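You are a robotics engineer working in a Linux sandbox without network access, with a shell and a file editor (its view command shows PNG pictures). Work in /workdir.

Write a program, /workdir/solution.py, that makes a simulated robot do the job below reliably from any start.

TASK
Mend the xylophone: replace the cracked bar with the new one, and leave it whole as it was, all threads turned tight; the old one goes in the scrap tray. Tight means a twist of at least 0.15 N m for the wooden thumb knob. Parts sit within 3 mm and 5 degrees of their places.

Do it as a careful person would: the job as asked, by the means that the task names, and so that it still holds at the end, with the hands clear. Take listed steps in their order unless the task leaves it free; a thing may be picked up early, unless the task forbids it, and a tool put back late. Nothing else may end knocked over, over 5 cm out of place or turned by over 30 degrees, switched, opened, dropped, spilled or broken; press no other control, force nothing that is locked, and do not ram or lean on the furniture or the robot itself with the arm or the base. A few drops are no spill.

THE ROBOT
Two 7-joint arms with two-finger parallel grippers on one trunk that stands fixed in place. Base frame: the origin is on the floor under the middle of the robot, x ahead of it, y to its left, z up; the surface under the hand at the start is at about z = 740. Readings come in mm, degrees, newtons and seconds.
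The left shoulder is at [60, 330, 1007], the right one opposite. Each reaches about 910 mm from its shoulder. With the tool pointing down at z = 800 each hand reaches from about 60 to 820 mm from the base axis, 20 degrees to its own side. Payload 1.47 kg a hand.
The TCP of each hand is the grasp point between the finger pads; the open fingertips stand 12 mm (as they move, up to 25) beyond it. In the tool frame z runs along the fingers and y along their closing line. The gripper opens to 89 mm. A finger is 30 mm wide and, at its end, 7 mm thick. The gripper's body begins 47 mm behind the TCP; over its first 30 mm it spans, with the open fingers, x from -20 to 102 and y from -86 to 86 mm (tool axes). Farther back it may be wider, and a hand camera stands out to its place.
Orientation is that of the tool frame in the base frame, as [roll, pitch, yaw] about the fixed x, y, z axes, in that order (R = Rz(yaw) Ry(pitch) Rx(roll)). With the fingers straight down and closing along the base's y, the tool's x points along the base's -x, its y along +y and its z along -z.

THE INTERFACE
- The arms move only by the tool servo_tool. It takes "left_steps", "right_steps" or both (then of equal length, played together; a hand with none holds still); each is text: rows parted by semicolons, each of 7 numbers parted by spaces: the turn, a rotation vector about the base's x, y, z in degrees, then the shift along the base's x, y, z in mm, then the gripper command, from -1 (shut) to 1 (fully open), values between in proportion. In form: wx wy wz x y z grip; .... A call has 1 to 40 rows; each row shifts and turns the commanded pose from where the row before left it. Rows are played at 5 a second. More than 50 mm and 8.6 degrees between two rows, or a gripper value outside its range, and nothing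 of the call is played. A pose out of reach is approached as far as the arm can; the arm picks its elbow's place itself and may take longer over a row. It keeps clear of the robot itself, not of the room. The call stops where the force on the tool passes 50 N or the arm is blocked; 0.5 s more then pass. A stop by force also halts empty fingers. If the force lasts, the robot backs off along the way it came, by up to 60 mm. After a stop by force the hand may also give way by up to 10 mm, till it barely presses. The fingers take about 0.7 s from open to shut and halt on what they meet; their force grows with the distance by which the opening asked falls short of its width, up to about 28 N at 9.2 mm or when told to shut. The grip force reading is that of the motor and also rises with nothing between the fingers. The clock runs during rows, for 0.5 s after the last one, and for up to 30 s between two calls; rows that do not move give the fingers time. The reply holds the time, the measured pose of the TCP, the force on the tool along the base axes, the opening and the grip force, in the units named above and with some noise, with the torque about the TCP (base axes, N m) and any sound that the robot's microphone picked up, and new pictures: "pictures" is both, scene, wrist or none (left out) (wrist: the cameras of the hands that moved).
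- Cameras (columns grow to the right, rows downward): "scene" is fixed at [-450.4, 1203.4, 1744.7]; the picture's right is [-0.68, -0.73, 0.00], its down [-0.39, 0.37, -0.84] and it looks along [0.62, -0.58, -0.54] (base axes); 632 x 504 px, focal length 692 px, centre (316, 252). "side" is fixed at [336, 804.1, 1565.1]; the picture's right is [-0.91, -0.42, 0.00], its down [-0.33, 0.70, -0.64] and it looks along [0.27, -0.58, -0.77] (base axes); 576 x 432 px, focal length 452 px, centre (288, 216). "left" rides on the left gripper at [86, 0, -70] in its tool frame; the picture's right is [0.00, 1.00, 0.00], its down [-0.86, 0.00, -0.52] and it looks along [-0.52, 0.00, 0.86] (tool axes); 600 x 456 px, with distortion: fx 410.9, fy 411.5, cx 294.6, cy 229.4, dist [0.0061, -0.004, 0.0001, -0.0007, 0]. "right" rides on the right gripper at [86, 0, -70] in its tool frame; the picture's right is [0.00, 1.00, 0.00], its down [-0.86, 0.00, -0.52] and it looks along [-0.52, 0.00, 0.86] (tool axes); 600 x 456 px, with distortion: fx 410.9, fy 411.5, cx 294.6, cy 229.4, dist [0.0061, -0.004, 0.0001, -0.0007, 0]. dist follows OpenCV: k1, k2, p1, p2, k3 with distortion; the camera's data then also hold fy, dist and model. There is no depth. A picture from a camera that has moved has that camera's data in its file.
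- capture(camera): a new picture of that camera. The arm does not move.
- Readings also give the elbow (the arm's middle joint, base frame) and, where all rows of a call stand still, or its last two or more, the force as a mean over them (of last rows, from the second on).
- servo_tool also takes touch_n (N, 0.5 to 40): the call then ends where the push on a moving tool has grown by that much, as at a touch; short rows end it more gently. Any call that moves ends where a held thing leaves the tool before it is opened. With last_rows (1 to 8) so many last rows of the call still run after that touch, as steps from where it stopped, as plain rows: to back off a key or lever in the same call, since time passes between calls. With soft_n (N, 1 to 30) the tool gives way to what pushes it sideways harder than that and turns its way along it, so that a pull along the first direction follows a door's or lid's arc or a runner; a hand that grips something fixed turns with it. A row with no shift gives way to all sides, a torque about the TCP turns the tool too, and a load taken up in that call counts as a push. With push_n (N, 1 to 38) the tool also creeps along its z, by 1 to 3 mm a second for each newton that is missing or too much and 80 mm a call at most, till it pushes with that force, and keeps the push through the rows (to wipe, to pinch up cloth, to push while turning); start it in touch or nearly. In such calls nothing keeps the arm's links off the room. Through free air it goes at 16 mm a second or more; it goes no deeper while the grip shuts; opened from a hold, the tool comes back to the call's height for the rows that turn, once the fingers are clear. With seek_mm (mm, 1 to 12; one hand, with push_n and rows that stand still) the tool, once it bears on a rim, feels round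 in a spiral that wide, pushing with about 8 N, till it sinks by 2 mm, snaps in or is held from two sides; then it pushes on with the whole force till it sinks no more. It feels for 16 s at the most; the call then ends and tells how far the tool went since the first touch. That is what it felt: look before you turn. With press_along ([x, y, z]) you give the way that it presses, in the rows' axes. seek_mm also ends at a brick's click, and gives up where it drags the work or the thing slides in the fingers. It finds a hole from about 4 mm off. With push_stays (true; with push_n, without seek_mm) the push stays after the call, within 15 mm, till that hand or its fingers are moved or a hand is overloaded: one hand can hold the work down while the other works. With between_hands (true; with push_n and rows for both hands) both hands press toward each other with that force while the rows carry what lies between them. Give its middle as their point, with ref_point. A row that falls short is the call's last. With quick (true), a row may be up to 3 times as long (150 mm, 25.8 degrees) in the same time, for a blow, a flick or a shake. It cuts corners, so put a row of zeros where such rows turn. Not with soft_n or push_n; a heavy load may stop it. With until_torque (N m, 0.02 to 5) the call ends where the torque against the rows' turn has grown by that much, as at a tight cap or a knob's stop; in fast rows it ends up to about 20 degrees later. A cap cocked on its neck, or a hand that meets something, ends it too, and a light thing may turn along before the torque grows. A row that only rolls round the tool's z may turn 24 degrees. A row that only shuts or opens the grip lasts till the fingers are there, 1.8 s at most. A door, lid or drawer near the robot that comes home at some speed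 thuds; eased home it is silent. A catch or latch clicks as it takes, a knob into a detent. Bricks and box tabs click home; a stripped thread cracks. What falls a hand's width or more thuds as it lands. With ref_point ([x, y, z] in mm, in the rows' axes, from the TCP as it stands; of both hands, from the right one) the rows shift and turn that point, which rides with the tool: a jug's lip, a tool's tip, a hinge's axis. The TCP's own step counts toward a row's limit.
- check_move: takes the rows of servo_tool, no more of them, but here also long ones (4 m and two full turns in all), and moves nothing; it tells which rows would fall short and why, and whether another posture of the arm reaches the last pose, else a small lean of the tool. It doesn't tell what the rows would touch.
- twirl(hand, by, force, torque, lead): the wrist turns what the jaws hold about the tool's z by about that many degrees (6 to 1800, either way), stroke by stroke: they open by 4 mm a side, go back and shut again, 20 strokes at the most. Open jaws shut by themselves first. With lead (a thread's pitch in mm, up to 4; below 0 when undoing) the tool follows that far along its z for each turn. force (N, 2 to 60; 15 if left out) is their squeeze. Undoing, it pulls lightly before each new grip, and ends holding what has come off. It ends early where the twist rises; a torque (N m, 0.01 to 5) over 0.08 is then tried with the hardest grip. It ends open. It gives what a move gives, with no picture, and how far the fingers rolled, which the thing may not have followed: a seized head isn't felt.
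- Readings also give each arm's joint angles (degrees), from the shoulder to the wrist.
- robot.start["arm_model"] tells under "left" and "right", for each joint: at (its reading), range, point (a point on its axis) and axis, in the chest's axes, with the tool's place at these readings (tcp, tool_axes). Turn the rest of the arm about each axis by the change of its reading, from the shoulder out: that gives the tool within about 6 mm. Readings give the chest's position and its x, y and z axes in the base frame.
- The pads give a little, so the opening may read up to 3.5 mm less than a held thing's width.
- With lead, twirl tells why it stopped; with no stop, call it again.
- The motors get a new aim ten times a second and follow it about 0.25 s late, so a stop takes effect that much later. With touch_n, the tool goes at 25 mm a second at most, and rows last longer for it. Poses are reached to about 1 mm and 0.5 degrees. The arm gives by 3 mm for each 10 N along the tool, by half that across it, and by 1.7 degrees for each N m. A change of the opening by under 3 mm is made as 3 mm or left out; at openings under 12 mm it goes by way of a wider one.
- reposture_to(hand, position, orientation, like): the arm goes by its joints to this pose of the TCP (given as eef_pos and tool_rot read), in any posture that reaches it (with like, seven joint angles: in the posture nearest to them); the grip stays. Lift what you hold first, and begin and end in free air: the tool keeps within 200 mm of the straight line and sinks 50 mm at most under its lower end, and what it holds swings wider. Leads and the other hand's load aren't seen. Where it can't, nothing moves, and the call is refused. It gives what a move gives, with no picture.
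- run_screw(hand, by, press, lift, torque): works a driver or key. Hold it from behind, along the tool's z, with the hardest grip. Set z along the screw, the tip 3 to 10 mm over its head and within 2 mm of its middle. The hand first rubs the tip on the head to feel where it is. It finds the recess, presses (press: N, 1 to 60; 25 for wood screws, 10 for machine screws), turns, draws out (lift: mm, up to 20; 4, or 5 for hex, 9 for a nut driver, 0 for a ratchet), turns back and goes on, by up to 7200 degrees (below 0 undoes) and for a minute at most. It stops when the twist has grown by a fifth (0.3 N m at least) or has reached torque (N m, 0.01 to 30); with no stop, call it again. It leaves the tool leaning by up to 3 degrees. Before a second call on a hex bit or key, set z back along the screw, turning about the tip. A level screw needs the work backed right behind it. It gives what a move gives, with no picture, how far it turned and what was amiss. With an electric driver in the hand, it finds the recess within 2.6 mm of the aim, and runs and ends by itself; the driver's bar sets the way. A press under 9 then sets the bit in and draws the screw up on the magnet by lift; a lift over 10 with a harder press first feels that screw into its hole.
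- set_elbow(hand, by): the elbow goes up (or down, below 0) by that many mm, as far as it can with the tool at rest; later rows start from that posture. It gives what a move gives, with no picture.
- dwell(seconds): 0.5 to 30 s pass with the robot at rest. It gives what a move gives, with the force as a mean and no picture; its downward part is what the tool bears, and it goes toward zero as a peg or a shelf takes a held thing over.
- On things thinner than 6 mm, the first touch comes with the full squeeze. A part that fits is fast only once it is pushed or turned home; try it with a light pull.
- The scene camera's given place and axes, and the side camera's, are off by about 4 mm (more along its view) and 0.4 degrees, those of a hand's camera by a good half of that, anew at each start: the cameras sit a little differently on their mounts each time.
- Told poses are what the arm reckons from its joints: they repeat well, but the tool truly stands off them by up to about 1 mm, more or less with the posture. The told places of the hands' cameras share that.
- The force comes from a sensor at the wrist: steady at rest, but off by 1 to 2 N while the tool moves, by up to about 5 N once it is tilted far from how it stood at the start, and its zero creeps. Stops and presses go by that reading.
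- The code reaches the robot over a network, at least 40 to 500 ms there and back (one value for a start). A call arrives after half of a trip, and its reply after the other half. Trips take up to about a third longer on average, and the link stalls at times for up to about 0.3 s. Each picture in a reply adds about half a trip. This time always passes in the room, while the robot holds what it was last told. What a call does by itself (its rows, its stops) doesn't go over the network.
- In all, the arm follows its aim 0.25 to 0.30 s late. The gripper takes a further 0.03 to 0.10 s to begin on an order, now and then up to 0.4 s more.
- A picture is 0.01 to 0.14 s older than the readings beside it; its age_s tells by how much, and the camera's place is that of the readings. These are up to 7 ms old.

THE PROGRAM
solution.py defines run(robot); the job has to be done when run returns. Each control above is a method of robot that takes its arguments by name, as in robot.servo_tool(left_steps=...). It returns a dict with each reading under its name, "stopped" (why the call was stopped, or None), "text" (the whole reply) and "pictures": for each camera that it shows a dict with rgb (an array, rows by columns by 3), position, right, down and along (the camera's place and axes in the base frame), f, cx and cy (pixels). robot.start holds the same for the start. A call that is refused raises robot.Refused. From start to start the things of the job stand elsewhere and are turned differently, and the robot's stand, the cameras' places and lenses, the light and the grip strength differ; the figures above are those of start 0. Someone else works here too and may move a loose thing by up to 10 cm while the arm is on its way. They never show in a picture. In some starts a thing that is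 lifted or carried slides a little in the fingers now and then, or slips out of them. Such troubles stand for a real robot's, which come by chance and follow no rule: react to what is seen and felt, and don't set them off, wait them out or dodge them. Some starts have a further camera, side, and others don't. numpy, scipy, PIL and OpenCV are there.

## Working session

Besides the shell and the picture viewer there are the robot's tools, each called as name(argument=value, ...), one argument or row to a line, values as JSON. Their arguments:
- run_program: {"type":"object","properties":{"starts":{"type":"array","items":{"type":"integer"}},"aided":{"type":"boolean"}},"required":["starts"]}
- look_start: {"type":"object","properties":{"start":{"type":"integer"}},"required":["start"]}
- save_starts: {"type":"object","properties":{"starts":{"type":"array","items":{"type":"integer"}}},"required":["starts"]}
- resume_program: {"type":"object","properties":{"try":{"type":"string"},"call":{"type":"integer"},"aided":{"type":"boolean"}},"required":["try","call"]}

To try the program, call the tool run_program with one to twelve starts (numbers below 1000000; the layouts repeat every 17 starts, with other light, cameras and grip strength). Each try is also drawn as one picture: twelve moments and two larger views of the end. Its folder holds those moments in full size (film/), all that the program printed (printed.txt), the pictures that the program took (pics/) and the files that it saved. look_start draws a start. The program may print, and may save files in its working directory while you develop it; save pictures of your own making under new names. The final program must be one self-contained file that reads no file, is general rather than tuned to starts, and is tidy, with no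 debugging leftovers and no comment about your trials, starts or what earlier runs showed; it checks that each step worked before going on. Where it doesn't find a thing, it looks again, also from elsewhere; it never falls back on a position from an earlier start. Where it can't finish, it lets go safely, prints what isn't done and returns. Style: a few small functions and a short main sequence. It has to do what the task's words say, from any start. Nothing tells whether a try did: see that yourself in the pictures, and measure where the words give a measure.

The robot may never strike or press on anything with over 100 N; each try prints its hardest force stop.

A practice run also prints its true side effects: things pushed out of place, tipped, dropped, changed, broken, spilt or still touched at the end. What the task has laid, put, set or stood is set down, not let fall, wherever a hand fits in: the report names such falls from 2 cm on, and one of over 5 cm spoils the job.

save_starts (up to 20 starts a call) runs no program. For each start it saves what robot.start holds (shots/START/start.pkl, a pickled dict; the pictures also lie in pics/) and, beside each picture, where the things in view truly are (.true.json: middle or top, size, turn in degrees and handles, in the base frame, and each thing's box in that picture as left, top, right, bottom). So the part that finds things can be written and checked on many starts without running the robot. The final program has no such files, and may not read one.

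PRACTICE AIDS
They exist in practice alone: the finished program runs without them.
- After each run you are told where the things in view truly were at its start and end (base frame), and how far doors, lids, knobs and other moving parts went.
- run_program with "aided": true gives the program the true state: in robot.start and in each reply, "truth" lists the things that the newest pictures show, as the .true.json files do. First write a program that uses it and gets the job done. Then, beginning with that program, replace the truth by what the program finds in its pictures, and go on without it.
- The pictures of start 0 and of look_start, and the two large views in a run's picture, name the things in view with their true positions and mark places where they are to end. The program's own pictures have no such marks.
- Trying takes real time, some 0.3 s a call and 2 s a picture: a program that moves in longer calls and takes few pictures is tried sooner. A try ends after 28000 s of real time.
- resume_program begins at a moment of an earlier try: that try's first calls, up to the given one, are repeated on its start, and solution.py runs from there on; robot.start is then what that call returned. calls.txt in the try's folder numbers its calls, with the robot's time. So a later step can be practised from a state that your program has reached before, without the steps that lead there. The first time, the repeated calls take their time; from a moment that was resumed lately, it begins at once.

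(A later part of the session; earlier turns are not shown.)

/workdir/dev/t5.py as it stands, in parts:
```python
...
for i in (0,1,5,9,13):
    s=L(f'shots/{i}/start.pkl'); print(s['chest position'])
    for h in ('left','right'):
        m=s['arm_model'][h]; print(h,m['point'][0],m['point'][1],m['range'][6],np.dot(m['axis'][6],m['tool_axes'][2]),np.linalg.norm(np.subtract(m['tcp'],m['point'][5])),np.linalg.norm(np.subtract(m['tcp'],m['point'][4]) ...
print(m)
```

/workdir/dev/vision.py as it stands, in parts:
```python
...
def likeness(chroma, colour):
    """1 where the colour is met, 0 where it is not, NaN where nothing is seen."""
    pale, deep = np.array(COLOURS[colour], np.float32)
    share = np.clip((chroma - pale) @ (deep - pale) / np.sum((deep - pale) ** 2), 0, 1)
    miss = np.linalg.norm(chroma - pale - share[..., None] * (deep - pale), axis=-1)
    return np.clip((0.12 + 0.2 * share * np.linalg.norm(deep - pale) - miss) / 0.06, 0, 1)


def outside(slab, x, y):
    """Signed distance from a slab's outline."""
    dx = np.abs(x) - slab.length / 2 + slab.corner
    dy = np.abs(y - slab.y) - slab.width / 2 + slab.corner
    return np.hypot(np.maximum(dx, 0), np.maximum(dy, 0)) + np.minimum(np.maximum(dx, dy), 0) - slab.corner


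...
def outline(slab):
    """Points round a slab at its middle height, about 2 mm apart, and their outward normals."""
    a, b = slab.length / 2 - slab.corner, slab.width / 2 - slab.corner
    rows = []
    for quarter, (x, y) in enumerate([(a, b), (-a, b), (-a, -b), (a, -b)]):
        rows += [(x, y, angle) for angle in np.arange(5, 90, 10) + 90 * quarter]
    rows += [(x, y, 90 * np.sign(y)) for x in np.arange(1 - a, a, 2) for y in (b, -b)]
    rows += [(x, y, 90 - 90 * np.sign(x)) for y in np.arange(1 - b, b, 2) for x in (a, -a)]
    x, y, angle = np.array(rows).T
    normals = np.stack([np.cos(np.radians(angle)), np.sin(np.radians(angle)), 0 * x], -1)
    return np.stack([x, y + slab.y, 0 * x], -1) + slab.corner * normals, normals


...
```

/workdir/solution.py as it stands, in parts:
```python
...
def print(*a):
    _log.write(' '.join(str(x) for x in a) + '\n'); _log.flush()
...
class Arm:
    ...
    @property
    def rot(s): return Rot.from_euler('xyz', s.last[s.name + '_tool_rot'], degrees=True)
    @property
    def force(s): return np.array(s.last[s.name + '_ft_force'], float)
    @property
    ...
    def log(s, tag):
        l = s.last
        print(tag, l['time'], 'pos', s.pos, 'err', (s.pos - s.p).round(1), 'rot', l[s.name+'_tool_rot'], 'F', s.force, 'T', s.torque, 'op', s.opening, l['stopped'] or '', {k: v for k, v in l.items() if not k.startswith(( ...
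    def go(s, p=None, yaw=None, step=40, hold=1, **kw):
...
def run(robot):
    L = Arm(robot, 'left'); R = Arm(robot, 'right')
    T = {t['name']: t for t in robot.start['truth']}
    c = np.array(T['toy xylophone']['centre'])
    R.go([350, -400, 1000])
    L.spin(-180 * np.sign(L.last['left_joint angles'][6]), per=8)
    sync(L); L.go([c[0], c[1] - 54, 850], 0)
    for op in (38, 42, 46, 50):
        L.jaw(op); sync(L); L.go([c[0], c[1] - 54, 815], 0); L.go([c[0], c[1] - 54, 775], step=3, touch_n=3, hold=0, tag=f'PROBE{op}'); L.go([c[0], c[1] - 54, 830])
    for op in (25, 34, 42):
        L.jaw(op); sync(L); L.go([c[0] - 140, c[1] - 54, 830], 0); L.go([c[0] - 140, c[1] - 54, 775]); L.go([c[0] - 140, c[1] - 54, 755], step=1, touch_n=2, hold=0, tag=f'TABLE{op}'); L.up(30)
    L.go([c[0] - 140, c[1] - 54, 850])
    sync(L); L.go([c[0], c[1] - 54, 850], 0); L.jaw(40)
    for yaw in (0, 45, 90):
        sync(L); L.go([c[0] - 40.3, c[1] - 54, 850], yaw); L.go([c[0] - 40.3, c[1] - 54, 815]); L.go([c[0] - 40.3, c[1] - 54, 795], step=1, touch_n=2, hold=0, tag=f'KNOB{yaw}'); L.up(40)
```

```bash
cd /workdir; cat > dev/main.py <<'E'
"""Mend the xylophone: undo the two knobs of the cracked green bar, scrap it, fit the new bar,
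and screw the knobs tight again.

Lengths are in mm and angles in degrees. A pose is (x, y, z, roll, pitch, yaw) in the base frame.
A bar's own x runs along it. A hand with all angles zero points down, its camera on the far side.
"""
from collections import namedtuple

import cv2
import numpy as np
from scipy.optimize import least_squares
from scipy.spatial.transform import Rotation

TABLE = 740.0
BAR_WIDTH, BAR_HEIGHT, BAR_PITCH, BAR_LEVEL = 34.0, 12.0, 54.0, TABLE + 36
STUD_X, STUD_TOP = 40.3, 14.0       # from the middle of the green bar
KNOB_WIDTH, KNOB_HEIGHT = 24.5, 17.0
THREAD_PITCH, THREAD_LENGTH = 1.0, 6.0
TIGHT = 0.21                        # N m; 0.15 is asked
FINGER = 25.0                       # the nearly shut fingertips stand so far beyond the TCP
KNOB_GRIP = FINGER + 2              # TCP over a knob's foot
STROKE = 288.0                      # one wrist stroke: eight of a knob's ten facets
REACH = 705.0                       # shoulder to the point WRIST behind the TCP, with a margin
WRIST = 247.0
CARRY = BAR_LEVEL + 30              # the underside of a carried thing clears the knobs

# A colour is a stretch in the plane (log R/G, log B/G), from glaring to shaded.
COLOURS = {
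    "red": [(0.5, -0.02), (1.1, -0.08)],
    "orange": [(0.36, -0.4), (0.62, -0.85)],
    "yellow": [(0.12, -0.55), (0.18, -1.3)],
    "green": [(-0.27, -0.32), (-0.6, -0.68)],
    "blue": [(-0.22, 0.26), (-0.7, 0.62)],
    "wood": [(0.13, -0.24), (0.32, -0.48)],
    "grey": [(-0.1, 0.12), (0.12, -0.05)],
}

# Every thing is one or more slabs with round corners, side by side along its own y.
Slab = namedtuple("Slab", "colour y length width height corner holes", defaults=[()])
SOUND_BARS = [Slab(colour, slot * BAR_PITCH, length, BAR_WIDTH, BAR_HEIGHT, 8) for colour, slot, length
              in [("red", 3, 172), ("orange", 2, 161), ("yellow", 1, 150), ("blue", -1, 128)]]
GREEN_BAR = [Slab("green", 0, 139, BAR_WIDTH, BAR_HEIGHT, 8, (-STUD_X, STUD_X))]
KNOB = [Slab("wood", 0, KNOB_WIDTH, KNOB_WIDTH, 9, KNOB_WIDTH / 2)]
TRAY = [Slab("grey", 0, 210, 150, 25, 12)]


class Unfinished(Exception):
    """A step of the job could not be done."""


# ---------------------------------------------------------------- geometry

def turn(roll=0.0, pitch=0.0, yaw=0.0):
    return Rotation.from_euler("xyz", [roll, pitch, yaw], degrees=True)


def place(pose, points):
    """Points of a thing, in the base frame."""
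    return turn(*pose[3:]).apply(points) + pose[:3]


def local(pose, points):
    """Points of the base frame, in a thing's own."""
    return turn(*pose[3:]).inv().apply(np.reshape(points, (-1, 3)) - pose[:3]).reshape(np.shape(points))


def beside(pose, x=0.0, y=0.0, z=0.0):
    return np.array([*place(pose, [x, y, z]), *pose[3:]])


def level(position, z, yaw=0.0, lean=0.0):
    return np.array([position[0], position[1], z, 0, -lean, yaw])


def apart(one, other):
    return np.hypot(*np.subtract(one[:2], other[:2]))


def outside(slab, x, y):
    """Signed distance from a slab's outline."""
    dx = np.abs(x) - slab.length / 2 + slab.corner
    dy = np.abs(y - slab.y) - slab.width / 2 + slab.corner
    return np.hypot(np.maximum(dx, 0), np.maximum(dy, 0)) + np.minimum(np.maximum(dx, dy), 0) - slab.corner


def outline(slab):
    """Points round a slab at its middle height, about 2 mm apart, and their outward normals."""
    a, b = slab.length / 2 - slab.corner, slab.width / 2 - slab.corner
    rows = [(x, y, angle + 90 * quarter) for quarter, (x, y) in enumerate([(a, b), (-a, b), (-a, -b), (a, -b)])
            for angle in range(5, 90, 10)]
    rows += [(x, y, 90 * np.sign(y)) for x in np.arange(1 - a, a, 2) for y in (b, -b)]
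    rows += [(x, y, 90 - 90 * np.sign(x)) for y in np.arange(1 - b, b, 2) for x in (a, -a)]
    x, y, angle = np.array(rows).T
    normals = np.stack([np.cos(np.radians(angle)), np.sin(np.radians(angle)), 0 * x], -1)
    return np.stack([x, y + slab.y, 0 * x], -1) + slab.corner * normals, normals


# ---------------------------------------------------------------- seeing

class View:
    """A picture as (log R/G, log B/G, log G), with its camera. `mount` corrects the told camera pose."""

    def __init__(self, picture, mount=np.zeros(6)):
        logs = np.log(cv2.GaussianBlur(picture["rgb"].astype(np.float32), (0, 0), 0.7) + 12)
        self.image = np.dstack([logs[..., [0, 2]] - logs[..., [1]], logs[..., 1]])
        self.axes = np.array([picture["right"], picture["down"], picture["along"]])
        self.position = np.array(picture["position"])
        self.focus = np.array([picture["f"], picture.get("fy", picture["f"])])
        self.centre = np.array([picture["cx"], picture["cy"]])
        self.dist = picture.get("dist", np.zeros(5))
        self.mount = mount

    def pixels(self, points):
        seen = place(self.mount, (points.reshape(-1, 3) - self.position) @ self.axes.T)
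        x, y = np.clip(seen[:, :2] / np.maximum(seen[:, 2:], 1e-3), -1.5, 1.5).T
        k1, k2, p1, p2, k3 = self.dist
        r2 = x * x + y * y
        radial = 1 + r2 * (k1 + r2 * (k2 + r2 * k3))
        bent = np.stack([x * radial + 2 * p1 * x * y + p2 * (r2 + 2 * x * x),
                         y * radial + 2 * p2 * x * y + p1 * (r2 + 2 * y * y)], -1)
        return (bent * self.focus + self.centre).reshape(*points.shape[:-1], 2)

    def sample(self, pixels):
        """The image at a 2-D array of pixels; NaN outside the picture."""
        return cv2.remap(self.image, pixels.astype(np.float32), None, cv2.INTER_LINEAR, borderValue=[np.nan] * 3)

    def from_above(self, middle, radius, cell):
        """A square grid of points on the level of `middle`, and what is seen at them."""
        span = int(radius / cell)
        x, y = np.mgrid[-span:span + 1, -span:span + 1] * cell
        points = np.dstack([x, y, 0 * x]) + middle[:3]
        return points, self.sample(self.pixels(points))


def likeness(samples, colour):
    """1 where the colour is met, 0 where it is not, NaN where nothing is seen."""
    pale, deep = np.array(COLOURS[colour], np.float32)
    share = np.clip((samples[..., :2] - pale) @ (deep - pale) / np.sum((deep - pale) ** 2), 0, 1)
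    miss = np.linalg.norm(samples[..., :2] - pale - share[..., None] * (deep - pale), axis=-1)
    return np.clip((0.12 + 0.2 * share * np.linalg.norm(deep - pale) - miss) / 0.06, 0, 1)


def match(view, slabs, middle, radius, yaws, possible):
    """The place near `middle` where the picture looks most like the thing: a pose and a score up to 1."""
    size = max(np.hypot(slab.length / 2, abs(slab.y) + slab.width / 2) for slab in slabs) + 12
    cell = max(2.0, (size + radius) / 100)
    points, seen = view.from_above(middle, size + radius, cell)
    maps = [np.nan_to_num(2 * likeness(seen, slab.colour) - 1).astype(np.float32) for slab in slabs]
    allowed = (np.linalg.norm(points - middle[:3], axis=-1) <= radius) & possible(points)
    u, v = np.mgrid[-int(size / cell):int(size / cell) + 1, -int(size / cell):int(size / cell) + 1] * cell
    found = []
    for yaw in yaws:
        c, s = np.cos(np.radians(yaw)), np.sin(np.radians(yaw))
        score = 0
        for slab, met in zip(slabs, maps):
            gap = outside(slab, c * u + s * v, c * v - s * u)
            within, around = (cv2.filter2D(met, -1, (part / part.sum()).astype(np.float32))
                              for part in (gap < 0, (gap > 2) & (gap < 12)))
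            score = score + allowed * np.sqrt(np.maximum(within, 0) * np.maximum(-around, 0)) / len(slabs)
        at = np.unravel_index(score.argmax(), score.shape)
        found.append((np.array([*points[at], 0, 0, yaw]), score[at]))
    return max(found, key=lambda each: each[1])


def scan(view, pose, points, normals, reach, colour):
    """Seek an edge along each normal: the end of `colour`, or with none a step into the dark.

    Returns the points and normals that have one, its pixels, and its normals in the picture.
    """
    at = view.pixels(place(pose, points))
    along = view.pixels(place(pose, points + np.cross([0, 0, 0.1], normals))) - at
    across = along[:, ::-1] * [1, -1] / (np.linalg.norm(along, axis=1, keepdims=True) + 1e-9)
    scale = np.sum(across * (view.pixels(place(pose, points + normals)) - at), axis=1)
    across *= np.sign(scale)[:, None]
    width = int(np.clip(reach * np.median(np.abs(scale)), 3, 40)) + 4
    steps = np.arange(-width, width + 1)
    profile = view.sample(at[:, None] + steps[:, None] * across[:, None])
    inner, change = profile[:, :-4], profile[:, 4:] - profile[:, :-4]
    step = np.linalg.norm(change[..., :2], axis=-1) if colour else np.maximum(-change[..., 2], 0)
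    gain = np.nan_to_num(step * likeness(inner, colour) if colour else step)
    peak = gain.argmax(axis=1)
    near = np.clip(peak, 2, gain.shape[1] - 3)[:, None] + np.arange(-2, 3)
    weight = np.take_along_axis(step, near, 1) ** 4 + 1e-12
    shift = np.sum(weight * steps[near + 2], axis=1) / weight.sum(axis=1)
    good = (gain.max(axis=1) > 0.1) & (peak == near[:, 2]) & np.isfinite(shift)
    return points[good], normals[good], (at + shift[:, None] * across)[good], across[good]


def edges(view, slabs, pose, reach):
    """Scan the slabs' silhouettes and the rims of their holes."""
    found = []
    for slab in slabs:
        points, normals = outline(slab)
        facing = np.sum((local(pose, view.position) - points) * normals, axis=1) > 0
        points[:, 2] = np.where(facing, -1, 1) * slab.height / 2
        found.append(scan(view, pose, points, normals, reach, slab.colour))
        for x in slab.holes:
            points, normals = outline(Slab(None, slab.y, 7.5, 7.5, 0, 3.75))
            found.append(scan(view, pose, points + [x, 0, slab.height / 2 - 0.9], -normals, min(reach, 3), None))
    return [np.concatenate(column) for column in zip(*found)]


def fit(views, slabs, pose, freedom, mount_freedom=0.0):
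    """Fit the pose, and the camera's mount if it is free, to the edges; freedoms are expected errors.

    Returns the pose, the mount and the support: the edge points met, in the worst view and direction.
    """
    start = np.concatenate([pose, views[0].mount, [0]])
    spread = np.concatenate([freedom, np.broadcast_to(mount_freedom, 6), [0.2]])
    guess = np.zeros(13)

    def misses(guess):
        state = start + guess * spread
        for view, (points, _, pixels, across) in zip(views, seen):
            view.mount = state[6:12]
            yield np.sum((view.pixels(place(state[:6], points)) - pixels) * across, axis=1) + state[12]

    def cost(guess):
        miss = 0.5 * np.concatenate(list(misses(guess))) / noise
        return np.concatenate([miss / np.hypot(1, miss), guess])

    for reach, noise in ((9, 6), (5, 2.5), (2.5, 1), (1.5, 0.6), (1.5, 0.6)):
        seen = [edges(view, slabs, (start + guess * spread)[:6], reach) for view in views]
        guess = least_squares(cost, guess, max_nfev=20).x
    support = min(np.sum(normals[np.abs(miss) < 1.5, :2] ** 2, axis=0).min()
                  for miss, (_, normals, _, _) in zip(misses(guess), seen))
    state = start + guess * spread
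    return state[:6], state[6:12], support


class Thing:
    """Something to be found: its shape, where it was last seen, and where it can be at all."""

    def __init__(self, name, slabs, z, yaws, least_score, freedom, possible=lambda points: True):
        self.name, self.slabs, self.yaws, self.possible = name, slabs, yaws, possible
        self.least_score, self.freedom = least_score, freedom
        self.z, self.pose = z, None

    def spot(self, views):
        """A rough pose from pictures of the whole table, or None."""
        middle = level([550, 0], self.z)
        pose, score = max((match(view, self.slabs, middle, 700, self.yaws, self.possible) for view in views),
                          key=lambda each: each[1])
        return pose if score > self.least_score else None

    def measure(self, view, near):
        """An exact pose from a close picture, or None."""
        pose, score = match(view, self.slabs, level(near, self.z), 130, self.yaws, self.possible)
        if score < self.least_score:
            return None
        pose, _, support = fit([view], self.slabs, pose, self.freedom)
        return pose if support > 8 else None

    def covers(self, points, margin):
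        x, y, _ = np.moveaxis(local(self.pose, points), -1, 0)
        return np.min([outside(slab, x, y) for slab in self.slabs], axis=0) < margin


# ---------------------------------------------------------------- moving

class Hand:
    """One arm with its gripper and its camera."""

    def __init__(self, robot, side):
        self.robot, self.side, self.reply = robot, side, robot.start
        self.jaws, self.mount, self.calibrated = 1.0, np.zeros(6), False
        model = robot.start["arm_model"][side]
        self.shoulder = np.add(robot.start["chest position"], model["point"][0])
        self.wrist_sense = -np.sign(np.dot(model["axis"][6], model["tool_axes"][2]))

    def read(self, name):
        return np.array(self.reply[f"{self.side}_{name}"], float)

    @property
    def pose(self):
        angles = (turn(*self.read("tool_rot")) * turn(roll=180)).as_euler("xyz", degrees=True)
        return np.concatenate([self.read("eef_pos"), angles])

    @property
    def wound(self):
        """How far the wrist is turned from the middle of its range, counted like yaw."""
        return self.wrist_sense * self.read("joint angles")[6]

    def wound_to(self, angle):
        """The yaw at which the wrist is wound so far."""
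        return self.pose[5] - self.wound + angle

    def look(self):
        return View(self.robot.capture(camera=self.side)["pictures"][self.side], self.mount)

    def shortfall(self, pose):
        return np.linalg.norm(place(pose, [0, 0, WRIST]) - self.shoulder) - REACH

    def within_reach(self, pose):
        inward = np.array([*(self.shoulder - pose[:3])[:2], 0, 0, 0, 0]) / apart(self.shoulder, pose)
        return next((pose + step * inward for step in range(0, 600, 3) if self.shortfall(pose + step * inward) <= 0), pose)

    def row(self, turning=(0, 0, 0), shift=(0, 0, 0)):
        return [*turning, *shift, self.jaws]

    def jaw_row(self, opening):
        self.jaws = opening / 44.5 - 1
        return self.row()

    def play(self, rows, **limits):
        """Run the rows; False if a touch, a twist or a force ended them early."""
        for first in range(0, len(rows), 40):
            steps = "; ".join(" ".join(f"{value:.3f}" for value in row) for row in rows[first:first + 40])
            self.reply = self.robot.servo_tool(**{f"{self.side}_steps": steps}, **limits)
            if self.reply["stopped"]:
                return False
        return True

    def open(self, opening):
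        self.play([self.jaw_row(opening)])

    def holds(self, width):
        return abs(self.read("opening") - width) < 3.5

    def rise(self, height):
        count = int(abs(height) / 25) + 1
        self.play([self.row(shift=(0, 0, height / count))] * count + [self.row()] * 3)

    def go(self, goal, pace=40.0, **limits):
        """Move in a straight line, turning the way that keeps the wrist in its range."""
        start, way = self.pose, goal - self.pose
        way[5] = (way[5] + self.wound + 180) % 360 - 180 - self.wound
        count = int(max(np.linalg.norm(way[:3]) / pace, np.linalg.norm(way[3:]) / 7.5)) + 1
        turns = [turn(*(start + way * step / count)[3:]) for step in range(count + 1)]
        rows = [self.row((after * before.inv()).as_rotvec(degrees=True), way[:3] / count)
                for before, after in zip(turns, turns[1:])]
        return self.play(rows + [self.row()], **limits)

    def settle(self, goal):
        """Go there, and mend what the arm falls short by."""
        for _ in range(3):
            self.go(goal)
            if np.linalg.norm((self.pose - goal)[:3]) < 0.8:
                return

    def lower(self, z, pace=3.0):
        """Sink to that height or to a touch; returns by how much the touch came early."""
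        self.play([self.row(shift=(0, 0, (z - self.pose[2]) / count))
                   for count in [int(abs(z - self.pose[2]) / pace) + 1] for _ in range(count)], touch_n=3)
        return self.pose[2] - z

    def spin_rows(self, angle, pace=23.5, follow=True):
        """Turn about the vertical, following the thread if asked."""
        count = int(np.ceil(abs(angle) / pace))
        return [self.row((0, 0, angle / count), (0, 0, follow * THREAD_PITCH * angle / 360 / count))] * count

    def carrying(self, held, goal):
        """The hand's pose that brings a thing, held at one pose, to another."""
        rotation = turn(*goal[3:]) * turn(*held[3:]).inv() * turn(*self.pose[3:])
        return np.array([*place(goal, local(held, self.pose[:3])), *rotation.as_euler("xyz", degrees=True)])

    def twist(self):
        """The torque about the vertical, as the mean of some readings at rest."""
        readings = []
        for _ in range(3):
            self.reply = self.robot.dwell(seconds=0.5)
            readings.append(self.read("torque")[2])
        return np.mean(readings)

    def clear(self, z=TABLE + 140):
        if self.pose[2] < z - 3:
            self.rise(z - self.pose[2])

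    def rest(self):
        self.clear()
        self.go(level(self.shoulder + [290, np.sign(self.shoulder[1]) * 90, 0], TABLE + 260, self.pose[5]))


# ---------------------------------------------------------------- finding

def places_to_look(hand, thing):
    """Where the thing was, then where the fixed camera sees it, then the table's length."""
    if thing.pose is not None:
        yield thing.pose
    for camera in set(hand.robot.start["pictures"]) - {"left", "right"}:
        pose = thing.spot([View(hand.robot.capture(camera=camera)["pictures"][camera])])
        if pose is not None:
            yield pose
    side = np.sign(hand.shoulder[1])
    for y in side * np.arange(-300, 700, 160):
        for x in (520, 680):
            yield level([x, y], thing.z)


def find(hand, thing, height=100.0, lean=0.0):
    """Hover over the thing and measure its pose from right above."""
    for near in places_to_look(hand, thing):
        for _ in range(3):
            hand.clear(near[2] + min(height, 100))
            hand.go(hand.within_reach(level(near, near[2] + height, near[5], lean)))
            pose = thing.measure(hand.look(), near)
            if pose is None:
                break
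            if apart(pose, near) < 20:
                thing.pose = pose
                return pose
            near = pose
    raise Unfinished(f"the {thing.name} was not found")


def calibrate(hand, xylophone):
    """Learn how the hand's camera sits on its mount, from three sides of the xylophone."""
    for _ in range(3):
        middle, views = find(hand, xylophone, 120), []
        for yaw in (70, -70, 0):
            hand.go(hand.within_reach(level(middle, middle[2] + 110, middle[5] + yaw)))
            views.append(hand.look())
        pose, mount, support = fit(views, SOUND_BARS, middle, [8, 8, 0.5, 0.1, 0.1, 4], [3, 3, 4, 0.4, 0.4, 0.4])
        if support > 15:
            xylophone.pose, hand.mount, hand.calibrated = pose, mount, True
            return
    raise Unfinished(f"the {hand.side} camera could not be calibrated")


def free_spot(hand, wish):
    """The point of the bare table nearest to `wish` that has room for a knob and the fingers."""
    hand.clear()
    hand.open(89)
    hand.go(hand.within_reach(level(wish, TABLE + 200)))
    points, seen = hand.look().from_above(level(wish, TABLE), 200, 2.0)
    bare = np.linalg.norm(seen[..., :2] - np.nanmedian(seen[70:130, 70:130, :2], axis=(0, 1)), axis=-1) < 0.1
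    room = 2.0 * cv2.distanceTransform(cv2.medianBlur(bare.astype(np.uint8), 5), cv2.DIST_L2, 5)
    cost = np.linalg.norm(points[..., :2] - wish[:2], axis=-1) + 10 * np.maximum(45 - room, 0)
    return points.reshape(-1, 3)[cost.argmin()]


# ---------------------------------------------------------------- bars

def bar_grip(bar, lean=0.0, deeper=0.0):
    """The hand's pose on a bar's middle, the fingers' lowest corner just over its underside."""
    tips = place(bar, [0, 0, 1.5 - BAR_HEIGHT / 2 + 15 * np.sin(np.radians(lean)) - deeper])
    return beside(np.array([*tips, bar[3], bar[4] - lean, bar[5]]), z=FINGER)


def grip_bar(hand, bar, lean=0.0, deeper=0.0):
    grip = bar_grip(bar, lean, deeper)
    hand.open(40)
    hand.settle(grip + [0, 0, 22 + deeper, 0, 0, 0])
    if hand.lower(grip[2]) > deeper + 3:
        return False
    hand.open(0)
    return hand.holds(BAR_WIDTH)


def let_go(hand, opening=40.0):
    hand.open(opening)
    hand.clear()


def least_lean(hand, bars):
    """The least lean of the hand with which it reaches over all these poses of a bar."""
    return next((lean for lean in range(0, 32, 2) if all(hand.shortfall(bar_grip(bar, lean)) < 0 for bar in bars)), 90)


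def slide_xylophone(hand, xylophone, shift):
    """Slide the xylophone over the table by its yellow bar."""
    for _ in range(3):
        yellow = beside(find(hand, xylophone), y=BAR_PITCH)
        lean = min(least_lean(hand, [yellow, yellow + shift]), 30)
        gripped = grip_bar(hand, yellow, lean)
        if gripped:
            hand.go(hand.pose + shift, pace=4)
            xylophone.pose = xylophone.pose + shift
        let_go(hand)
        if gripped:
            return
    raise Unfinished("the xylophone could not be moved")


def draw_near(hand, xylophone):
    """Measure the xylophone, and draw it in if its far knob is out of reach; returns the shift."""
    moved = np.zeros(6)
    for _ in range(3):
        far = beside(find(hand, xylophone), x=STUD_X, z=50)
        if hand.shortfall(far) < 0:
            return moved
        shift = hand.within_reach(far) - far
        shift *= 1 + 6 / np.linalg.norm(shift)
        slide_xylophone(hand, xylophone, shift)
        moved += shift
    raise Unfinished("the xylophone is out of reach")


def scrap_bar(hands, xylophone, tray, bar):
    """Lift the cracked bar off its studs and lay it in the scrap tray, with the hand that reaches best."""
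    def laid(hand, lean=0):
        middle = level(tray.pose, TABLE + 10, tray.pose[5])
        toward = np.sign(local(middle, hand.shoulder)) * [20, 25, 0]
        return middle if hand.shortfall(bar_grip(middle, lean)) < 0 else beside(middle, *toward)

    bar.pose = xylophone.pose
    hand = min(hands, key=lambda hand: least_lean(hand, [bar.pose, laid(hand)]))
    for other in hands:
        if other is not hand:
            other.rest()
    if not hand.calibrated:
        calibrate(hand, xylophone)
    find(hand, tray, 200, 20)
    for _ in range(5):
        lean = min(least_lean(hand, [bar.pose, laid(hand)]), 30)
        held = find(hand, bar, lean=lean)
        if tray.covers(place(held, [[-70, 0, 0], [70, 0, 0]]), 0).all() and held[2] < TABLE + 20:
            return hand.rest()
        if grip_bar(hand, held, lean):
            goal = hand.carrying(held, laid(hand, lean))
            lift = np.array([0, 0, CARRY + 6 - held[2], 0, 0, 0])
            hand.go(hand.pose + lift, pace=8)
            if hand.holds(BAR_WIDTH):
                hand.go(np.array([*goal[:2], hand.pose[2], *goal[3:]]), pace=25)
            if hand.holds(BAR_WIDTH):
                hand.go(goal + [0, 0, 18, 0, 0, 0], pace=15)
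                hand.lower(goal[2] - 6)
                bar.pose = laid(hand, lean)
        let_go(hand, 50 if hand.pose[2] < BAR_LEVEL + 10 else 40)
    raise Unfinished("the cracked bar is not in the scrap tray")


def seat_bar(hand, xylophone, held):
    """Carry the held bar over its studs, line its holes up with them by eye, and lower it."""
    offset = local(hand.pose, held[:3])
    hand.go(hand.pose + [0, 0, CARRY + 6 - held[2], 0, 0, 0], pace=15)
    for height in (CARRY + 6 - BAR_LEVEL, STUD_TOP + 12, STUD_TOP + 12, STUD_TOP + 12):
        if not hand.holds(BAR_WIDTH):
            return False
        goal = beside(xylophone.pose, z=height)
        hand.go(hand.carrying(beside(hand.pose, *offset), goal) if height > 30 else hand.carrying(held, goal), pace=25)
        view = hand.look()
        held, _, support = fit([view], GREEN_BAR, beside(hand.pose, *offset), [4, 1, 4, 0.3, 3, 1])
        slot = xylophone.measure(view, xylophone.pose)
        if slot is None or support < 8:
            return False
        offset, xylophone.pose = local(hand.pose, held[:3]), slot
        if np.abs(local(slot, place(held, [[-STUD_X, 0, 0], [STUD_X, 0, 0]]))[:, :2] - [[-STUD_X, 0], [STUD_X, 0]]).max() < 0.7 and height < 30:
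            break
    seat = hand.pose[2] + slot[2] - held[2]
    return hand.lower(seat - 3, pace=2) < 5


def fit_bar(hand, xylophone, bar):
    """Fetch the new bar and seat it on the studs."""
    for _ in range(6):
        pose = find(hand, bar)
        if apart(pose, xylophone.pose) < 2.5 and abs(pose[2] - xylophone.pose[2]) < 3:
            return
        if grip_bar(hand, pose, deeper=5) and seat_bar(hand, xylophone, pose):
            bar.pose = xylophone.pose
        elif hand.holds(BAR_WIDTH):
            hand.clear(CARRY + 30)
            hand.go(level(pose, hand.pose[2], pose[5]), pace=25)
            hand.lower(bar_grip(pose, deeper=10)[2])
        let_go(hand)
    raise Unfinished("the new bar is not on its studs")


# ---------------------------------------------------------------- knobs

def over_knob(hand, xylophone, x, raised, wound):
    """The hand's pose on a knob that is raised so far on the stud at x."""
    foot = place(xylophone.pose, [x, 0, BAR_HEIGHT / 2 + raised])
    return level(foot, foot[2] + KNOB_GRIP, hand.wound_to(wound))


def regrip(hand, pose):
    """Open the fingers, wind the wrist back round the knob, and stand on `pose`."""
    back = (pose[5] - hand.pose[5] + hand.wound + 180) % 360 - 180 - hand.wound
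    hand.play([hand.jaw_row(35)] + hand.spin_rows(back, follow=False) + [hand.row()])
    hand.go(pose)


def unscrew(hand, xylophone, x):
    """Turn the knob at x off its stud; it ends in the fingers."""
    find(hand, xylophone)
    grip = over_knob(hand, xylophone, x, 0, -STROKE / 2)
    hand.open(35)
    hand.settle(grip + [0, 0, 22, 0, 0, 0])
    if hand.lower(grip[2]) > 3:
        return False
    for stroke in range(1, 14):
        hand.rise(0)
        idle = hand.read("ft_force")[2]
        hand.play([hand.jaw_row(0)] + hand.spin_rows(STROKE) + [hand.row(shift=(0, 0, 2.5))] + [hand.row()] * 3)
        if not hand.holds(KNOB_WIDTH):
            return False
        if hand.read("ft_force")[2] - idle > -1.5:
            return True
        regrip(hand, grip + [0, 0, min(stroke * THREAD_PITCH * STROKE / 360, THREAD_LENGTH), 0, 0, 0])
    return False


def set_knob_down(hand, spot):
    hand.clear(CARRY + KNOB_GRIP)
    hand.go(level(spot, hand.pose[2], hand.pose[5]), pace=25)
    hand.go(level(spot, TABLE + KNOB_GRIP + 14, hand.pose[5]), pace=20)
    if hand.holds(KNOB_WIDTH):
        hand.lower(TABLE + KNOB_GRIP - 2, pace=2)
    let_go(hand)


def take_off_knob(hand, xylophone, x, knob):
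    """Unscrew the knob at x and stand it on the table before the xylophone."""
    spot = free_spot(hand, place(xylophone.pose, [-130, 0.8 * x, 0]))
    for _ in range(3):
        if unscrew(hand, xylophone, x):
            set_knob_down(hand, spot)
            knob.pose = level(spot, knob.z)
            return find(hand, knob)
        let_go(hand, 35)
    raise Unfinished("a knob of the cracked bar did not come off")


def pick_knob(hand, knob):
    """Take the knob off the table, having pinched it crosswise so that it sits on the wrist's axis."""
    pose = find(hand, knob)
    hand.open(40)
    hand.settle(level(pose, TABLE + KNOB_GRIP + 22, hand.wound_to(STROKE / 2 - 90)))
    if hand.lower(TABLE + KNOB_GRIP) > 3:
        return False
    hand.open(0)
    hand.play([hand.jaw_row(35)] + hand.spin_rows(90, follow=False) + [hand.row()])
    hand.open(0)
    return hand.holds(KNOB_WIDTH)


def start_thread(hand, xylophone, x):
    """Set the held knob on the stud at x and give it a first stroke; True once it bears a pull."""
    hand.clear(CARRY + KNOB_GRIP)
    for nudge in ([0, 0], [0, 0], [2, 0], [-2, 0], [0, 2], [0, -2]):
        for _ in range(3):
            last = xylophone.pose
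            hand.go(over_knob(hand, xylophone, x, CARRY - last[2] - BAR_HEIGHT / 2, STROKE / 2), pace=25)
            slot = xylophone.measure(hand.look(), last)
            if slot is None or not hand.holds(KNOB_WIDTH):
                return False
            xylophone.pose = slot
            if apart(slot, last) < 8:
                break
        start = over_knob(hand, xylophone, x, THREAD_LENGTH, STROKE / 2) + [*nudge, 0, 0, 0, 0]
        hand.settle(start + [0, 0, 10, 0, 0, 0])
        idle = hand.read("ft_force")[2]
        if hand.lower(start[2] - 3, pace=2) > 1:
            hand.rise(-2)
            hand.play(hand.spin_rows(-STROKE) + [hand.row(shift=(0, 0, 4.5))] + [hand.row()] * 3)
            if hand.read("ft_force")[2] - idle < -1.5:
                return True
        hand.clear(CARRY + KNOB_GRIP)
    return False


def tighten(hand, grip):
    """Turn the seated knob on in small steps till it bears the full twist."""
    regrip(hand, np.array([*grip[:5], hand.wound_to(45)]))
    idle = hand.twist()
    hand.open(0)
    for _ in range(30):
        hand.play(hand.spin_rows(-3) + [hand.row()] * 2)
        if hand.read("torque")[2] - idle > TIGHT and hand.twist() - idle > TIGHT - 0.02:
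            return True
    return False


def screw_down(hand, xylophone, x):
    """Run the started knob down its stud and tighten it."""
    for stroke in range(1, 14):
        raised = max(THREAD_LENGTH - stroke * THREAD_PITCH * STROKE / 360, 0)
        grip = over_knob(hand, xylophone, x, raised, STROKE / 2)
        regrip(hand, grip)
        hand.open(0)
        pace = 23.5 if raised > 1.5 else 6
        if not hand.play(hand.spin_rows(-STROKE, pace), until_torque=0.08) and tighten(hand, grip):
            return True
    return False


def put_on_knob(hand, xylophone, x, knob):
    for _ in range(4):
        if pick_knob(hand, knob) and start_thread(hand, xylophone, x):
            tight = screw_down(hand, xylophone, x)
            let_go(hand, 35)
            if tight:
                return
            raise Unfinished("a knob is on its stud but not tight")
        if hand.holds(KNOB_WIDTH):
            set_knob_down(hand, knob.pose)
        let_go(hand)
    raise Unfinished("a knob is not back on its stud")


# ---------------------------------------------------------------- the job

def survey(robot):
    """The things of the job, placed roughly from the pictures at the start."""
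    views = [View(robot.start["pictures"][side]) for side in ("left", "right")]
    everywhere = [View(picture) for picture in robot.start["pictures"].values()]
    lengthwise = range(-90, 90, 6)
    xylophone = Thing("xylophone", SOUND_BARS, BAR_LEVEL, range(-40, 41, 4), 0.15, [8, 8, 0.1, 0.05, 0.05, 4])
    new = Thing("new bar", GREEN_BAR, TABLE + 20, lengthwise, 0.4, [8, 8, 10, 0.3, 3, 4])
    old = Thing("cracked bar", GREEN_BAR, TABLE + 25, lengthwise, 0.4, [8, 8, 15, 0.3, 3, 4])
    tray = Thing("scrap tray", TRAY, TABLE + 12, lengthwise, 0.45, [10, 10, 1, 0.1, 0.1, 5])
    xylophone.pose = xylophone.spot(everywhere)
    return xylophone, new, old, tray, everywhere


def mend(robot, left, right):
    xylophone, new, old, tray, views = survey(robot)
    right.rest()
    calibrate(left, xylophone)
    new.possible = lambda points: np.linalg.norm(points[..., :2] - xylophone.pose[:2], axis=-1) > 100
    new.pose = new.spot(views)
    find(left, new)
    tray.possible = lambda points: (np.linalg.norm(points[..., :2] - new.pose[:2], axis=-1) > 120) & (points[..., 0] < xylophone.pose[0] + 100)
    tray.pose = tray.spot(views)
    new.possible = lambda points: ~tray.covers(points, 0)
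    moved = draw_near(left, xylophone)
    knobs = {x: Thing("knob", KNOB, TABLE + 8, [0], 0.6, [4, 4, 0.1, 0.1, 0.1, 0.1],
                      lambda points: ~xylophone.covers(points, 45)) for x in (-STUD_X, STUD_X)}
    for x, knob in knobs.items():
        take_off_knob(left, xylophone, x, knob)
    find(left, xylophone)
    scrap_bar([left, right], xylophone, tray, old)
    fit_bar(left, xylophone, new)
    for x, knob in reversed(knobs.items()):
        put_on_knob(left, xylophone, x, knob)
    if moved.any():
        slide_xylophone(left, xylophone, -moved)


def run(robot):
    left, right = Hand(robot, "left"), Hand(robot, "right")
    try:
        mend(robot, left, right)
        print("The xylophone is mended.")
    except (Unfinished, robot.Refused) as trouble:
        print(f"Not finished: {trouble}.")
    for hand in (left, right):
        hand.clear()
E
cat > dev/harness.py <<'E'


# ================= development harness (not part of the final program) =================
import pickle as _pk, functools as _ft, traceback as _tb
_log = open('log.txt', 'w')
_depth = [0]; _n = [0]
np.set_printoptions(precision=1, suppress=True, linewidth=200)
def _w(*a):
    _log.write(' ' * _depth[0] + ' '.join(str(x) for x in a) + '\n'); _log.flush()
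def _short(v):
    if isinstance(v, Hand): return v.side
    if isinstance(v, Thing): return v.name
    if isinstance(v, View): return 'pic%d' % getattr(v, 'n', -1)
    if isinstance(v, Slab): return v.colour
    if isinstance(v, (list, tuple)): return '(' + ', '.join(_short(x) for x in v) + ')'
    if isinstance(v, (float, np.floating)): return '%.2f' % v
    if callable(v) or isinstance(v, (range, _Proxy)): return '_'
    return ' '.join(str(v).split())[:90]
def _trace(f, enter=True):
    @_ft.wraps(f)
    def g(*a, **k):
        if enter: _w('>', f.__name__, _short(a), k or '')
        _depth[0] += 1
        try: r = f(*a, **k)
        finally: _depth[0] -= 1
        _w('<', f.__name__, '' if enter else _short(a[:2]), '=', _short(r))
        return r
    return g
class _Proxy:
    def __init__(s, r): s._r = r; s.start = r.start; s.Refused = r.Refused
    def __getattr__(s, name):
        def call(**k):
            r = getattr(s._r, name)(**k); _n[0] += 1
            if name == 'capture':
                T = [(t['name'][:6], [int(c) for c in t['centre']], int(t['yaw']), t['tilt']) for t in r.get('truth') or []
                     if 'xylo' in t['name'] or 'new' in t['name'] or 'crack' in t['name'] or ('knob' in t['name'] and (t['centre'][2] != 790 or t['tilt']))]
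                _w('#%d' % _n[0], r['time'], 'capture', k['camera'], T or '')
            else:
                h = 'right' if 'right_steps' in k else 'left'
                rows = np.array([[float(x) for x in q.split()] for q in k[h + '_steps'].split(';')]) if name == 'servo_tool' else np.zeros((1, 7))
                _w('#%d' % _n[0], r['time'], name[:5], h[0], len(rows), 'd', *rows[:, [3, 4, 5, 2]].sum(0).round(1), '| p', *r[h + '_eef_pos'], 'r', *r[h + '_tool_rot'], 'J7', r[h + '_joint angles'][6],
                   'F', *r[h + '_ft_force'], 'T', r[h + '_torque'][2], 'op', r[h + '_opening'], ('STOP ' + r['stopped'][:110]) if r['stopped'] else '',
                   *[l for l in r['text'].split('\n') if 'sound' in l.lower() or 'hear' in l.lower()])
            return r
        return call
_vi = View.__init__
def _vinit(s, *a, **k): _vi(s, *a, **k); s.n = _n[0]
View.__init__ = _vinit
for _name, _f in list(globals().items()):
    if callable(_f) and getattr(_f, '__module__', None) == __name__ and not isinstance(_f, type) and not _name.startswith('_'):
        if _name in ('match', 'fit', 'least_lean'): globals()[_name] = _trace(_f, False)
        elif _f.__code__.co_varnames[:1] in (('hand',), ('hands',)) and _name not in ('places_to_look', 'over_knob', 'regrip', 'let_go'): globals()[_name] = _trace(_f)
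_run = run
def run(robot):
    try: _run(_Proxy(robot))
    except Exception: _w(_tb.format_exc()); raise
E
cat > dev/build.sh <<'E'
cd /workdir; cat dev/main.py dev/harness.py $1 > solution.py; python3 -c "import ast;ast.parse(open('solution.py').read())"
E
sh dev/build.sh; wc -l dev/main.py
cat > dev/t6.py <<'E'
import sys,pickle,glob,time; sys.path.insert(0,'dev')
from main import *
np.set_printoptions(precision=2,suppress=True,linewidth=170)
L=lambda f:pickle.load(open(f,'rb'))
for k in (1,2,3,9):
    D=[L(f'runs/005_start{k}/l{j}.pkl') for j in (1,3,4)]
    x=[t for d in D for t in d['truth'] if 'xylo' in t['name']][0]
    g=np.array([*x['centre'][:2],776])+turn(yaw=x['yaw']+90).apply([0,-54,0]); G=np.array([*g,0,0,x['yaw']+90])
    q,M,n=fit([View(d['pic']) for d in D],SOUND_BARS,G,[8,8,.5,.1,.1,4],[3,3,4,.4,.4,.4]); print(k,'xylo',q-G,M,n)
    for f in [f'runs/005_start{k}/n0.pkl',f'runs/005_start{k}/n1.pkl']+glob.glob(f'runs/010_start{k}/hover00.pkl')+glob.glob(f'runs/010_start{k}/after0.pkl'):
        d=L(f); t=[t for t in d['truth'] if 'new' in t['name']][0]; T=np.array([*t['centre'],0,0,t['yaw']+90]); v=View(d['pic'],M)
        p,sc=match(v,GREEN_BAR,level(d['pos'],760),130,np.arange(-90,90,6),lambda p:True)
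        q,_,n=fit([v],GREEN_BAR,p,[8,8,10,.3,3,4]); print('   new',f[5:],round(sc,2),q-T,int(n))
    for n_ in ('grip0','up0','over0','back0','up1','over1'):
        f=f'runs/010_start{k}/{n_}.pkl'
        if not glob.glob(f): continue
        d=L(f)
        t=[t for t in d['truth'] if 'new' in t['name']]
        if d['opening']<20 or not t: continue
        t=t[0];T=np.array([*t['centre'],0,0,t['yaw']+90]); v=View(d['pic'],M)
        yaw=Rotation.from_matrix(d['rot']).as_euler('xyz',degrees=True)[2]
        p=np.array([*(d['pos']-[0,0,20]),0,0,yaw])
        q,_,n=fit([v],GREEN_BAR,p,[4,1,4,.3,3,1]); print('   held',f[5:],q-T,q-p,int(n))
E
python3 dev/t6.py
```

```text
740 dev/main.py
1 xylo [-0.41 -1.57 -0.08  0.09 -0.12 -0.55] [ 2.25  1.03  3.48  0.32 -0.08 -0.17] 55.820176914866195
   new 005_start1/n0.pkl 0.96 [-0.72 -0.88 -1.76 -0.06  0.06  0.  ] 62
   new 005_start1/n1.pkl 0.96 [-0.07 -0.57 -0.58 -0.    0.26  0.05] 55
   new 010_start1/hover00.pkl 0.96 [-0.18 -0.86 -1.12 -0.    0.33  0.03] 57
   new 010_start1/after0.pkl 0.97 [-0.83 -0.65 -2.29 -0.01  0.38 -0.28] 68
   held 010_start1/grip0.pkl [-0.19 -1.08 -0.56  0.01  0.2  -0.86] [-0.49  0.22  0.14  0.01  0.2  -0.06] 44
   held 010_start1/up0.pkl [ 0.32 -0.85 -1.18  0.02  0.38 -0.81] [-0.58  0.25 -0.68  0.02  0.38 -0.11] 42
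   held 010_start1/over0.pkl [-0.5  -0.78 -0.76 -0.06 -0.4  -0.13] [-0.1   1.02 -3.86 -0.06 -0.4  -0.13] 43
   held 010_start1/back0.pkl [ 0.33 -1.02 -0.49 -0.03 -0.21 -0.27] [-0.07 -0.42 -4.49 -0.03 -0.21 -0.17] 44
2 xylo [-0.29  0.52  0.04  0.17  0.04  0.23] [ 2.94  0.65 -1.09  0.26 -0.06 -0.13] 39.7607857402523
   new 005_start2/n0.pkl 0.96 [-1.25 -0.04 -1.4  -0.07  0.41  0.56] 62
   new 005_start2/n1.pkl 0.96 [-0.44 -0.02 -0.38  0.    0.41  0.63] 55
   new 010_start2/hover00.pkl 0.97 [-0.85  0.06 -1.12 -0.01  0.6   0.62] 57
   new 010_start2/after0.pkl 0.95 [-1.14  0.67 -1.27 -0.01  0.2   0.59] 62
   held 010_start2/grip0.pkl [-0.34 -0.18 -0.43  0.01  0.46  0.43] [ 0.16  0.32 -0.83  0.01  0.46  0.73] 35
   held 010_start2/up0.pkl [-2.04  0.62 -1.21 -0.01 -0.    0.49] [-1.64  0.72 -1.91 -0.01 -0.    0.69] 35
   held 010_start2/over0.pkl [0.37 0.22 0.58 0.02 0.55 0.58] [ 0.97  0.92 -0.12  0.02  0.55  0.68] 35
   held 010_start2/back0.pkl [-1.71  0.05 -1.39 -0.02  0.51  0.  ] [-1.71  0.75 -1.49 -0.02  0.51  0.7 ] 34
   held 010_start2/up1.pkl [-2.1   0.43 -1.7  -0.02 -0.01  0.61] [-2.7   0.83 -1.   -0.02 -0.01  0.31] 37
   held 010_start2/over1.pkl [-0.26  0.1   0.33  0.01  0.47  0.05] [0.24 0.8  0.23 0.01 0.47 0.25] 36
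3 xylo [-0.63 -0.02 -0.03  0.18 -0.04  0.15] [-0.23  1.53  3.57  0.12 -0.21 -0.1 ] 71.58123440307337
   new 005_start3/n0.pkl 0.95 [-0.93  0.13 -1.45 -0.01  0.18  0.37] 63
   new 005_start3/n1.pkl 0.95 [-0.24 -0.08 -0.57 -0.    0.21  0.38] 55
   new 010_start3/hover00.pkl 0.95 [-1.12  0.06 -1.39 -0.   -0.24  0.42] 55
   new 010_start3/after0.pkl 0.96 [-1.03 -0.23 -1.36  0.01 -0.1   0.05] 62
   held 010_start3/grip0.pkl [-0.24  0.48 -0.24 -0.01  0.27  0.37] [-0.54  0.08 -0.94 -0.01  0.27  0.07] 38
   held 010_start3/up0.pkl [-0.06 -0.33 -0.4   0.01  0.46  0.37] [-0.56  0.07 -1.1   0.01  0.46  0.07] 43
   held 010_start3/over0.pkl [-0.34  0.41  0.49  0.    0.21 -0.43] [-0.34  0.41 -0.81  0.    0.21  0.17] 44
   held 010_start3/back0.pkl [-0.46 -0.31 -0.01  0.01  0.81  0.19] [-0.76 -0.41 -1.01  0.01  0.81  0.09] 43
   held 010_start3/up1.pkl [-0.71 -0.33 -0.07 -0.    0.47  0.01] [-0.71  0.47 -0.27 -0.    0.47  0.21] 43
   held 010_start3/over1.pkl [ 0.03 -0.36 -0.13 -0.02 -0.19  0.2 ] [-0.47  0.34  0.57 -0.02 -0.19  0.2 ] 44
9 xylo [ 1.24  0.53  0.06  0.14 -0.08 -0.11] [-0.15  4.37  1.63  0.05 -0.17 -0.15] 52.85721239031347
   new 005_start9/n0.pkl 0.95 [ 0.3   1.13 -3.1   0.11  1.75  0.44] 51
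   new 005_start9/n1.pkl 0.95 [ 1.18  0.44 -0.72 -0.01  0.17 -0.08] 55
   new 010_start9/hover00.pkl 0.97 [ 1.34  0.95 -1.21  0.    0.19 -0.02] 56
   new 010_start9/after0.pkl 0.98 [ 0.74  0.97 -1.48  0.01 -0.2   0.41] 62
   held 010_start9/grip0.pkl [ 1.72  1.26 -0.39 -0.02  0.09 -0.04] [ 1.82  0.66 -0.99 -0.02  0.09  0.06] 35
   held 010_start9/up0.pkl [ 1.15  0.67 -0.3  -0.01  0.3  -0.02] [ 1.55  1.17 -1.3  -0.01  0.3   0.08] 40
   held 010_start9/over0.pkl [ 1.81  0.6   0.15 -0.02 -0.4   0.3 ] [ 2.51  0.3   0.35 -0.02 -0.4   0.1 ] 43
   held 010_start9/back0.pkl [ 1.27  1.07  0.15 -0.    0.16  0.44] [ 1.47  0.57 -1.05 -0.    0.16  0.04] 39
   held 010_start9/up1.pkl [ 1.33  1.31 -0.37  0.01  0.26  0.36] [ 0.63  0.61 -0.67  0.01  0.26  0.46] 39
   held 010_start9/over1.pkl [ 2.2   0.24  0.54 -0.01 -0.1   0.36] [ 1.9   0.54  0.14 -0.01 -0.1   0.56] 40
```

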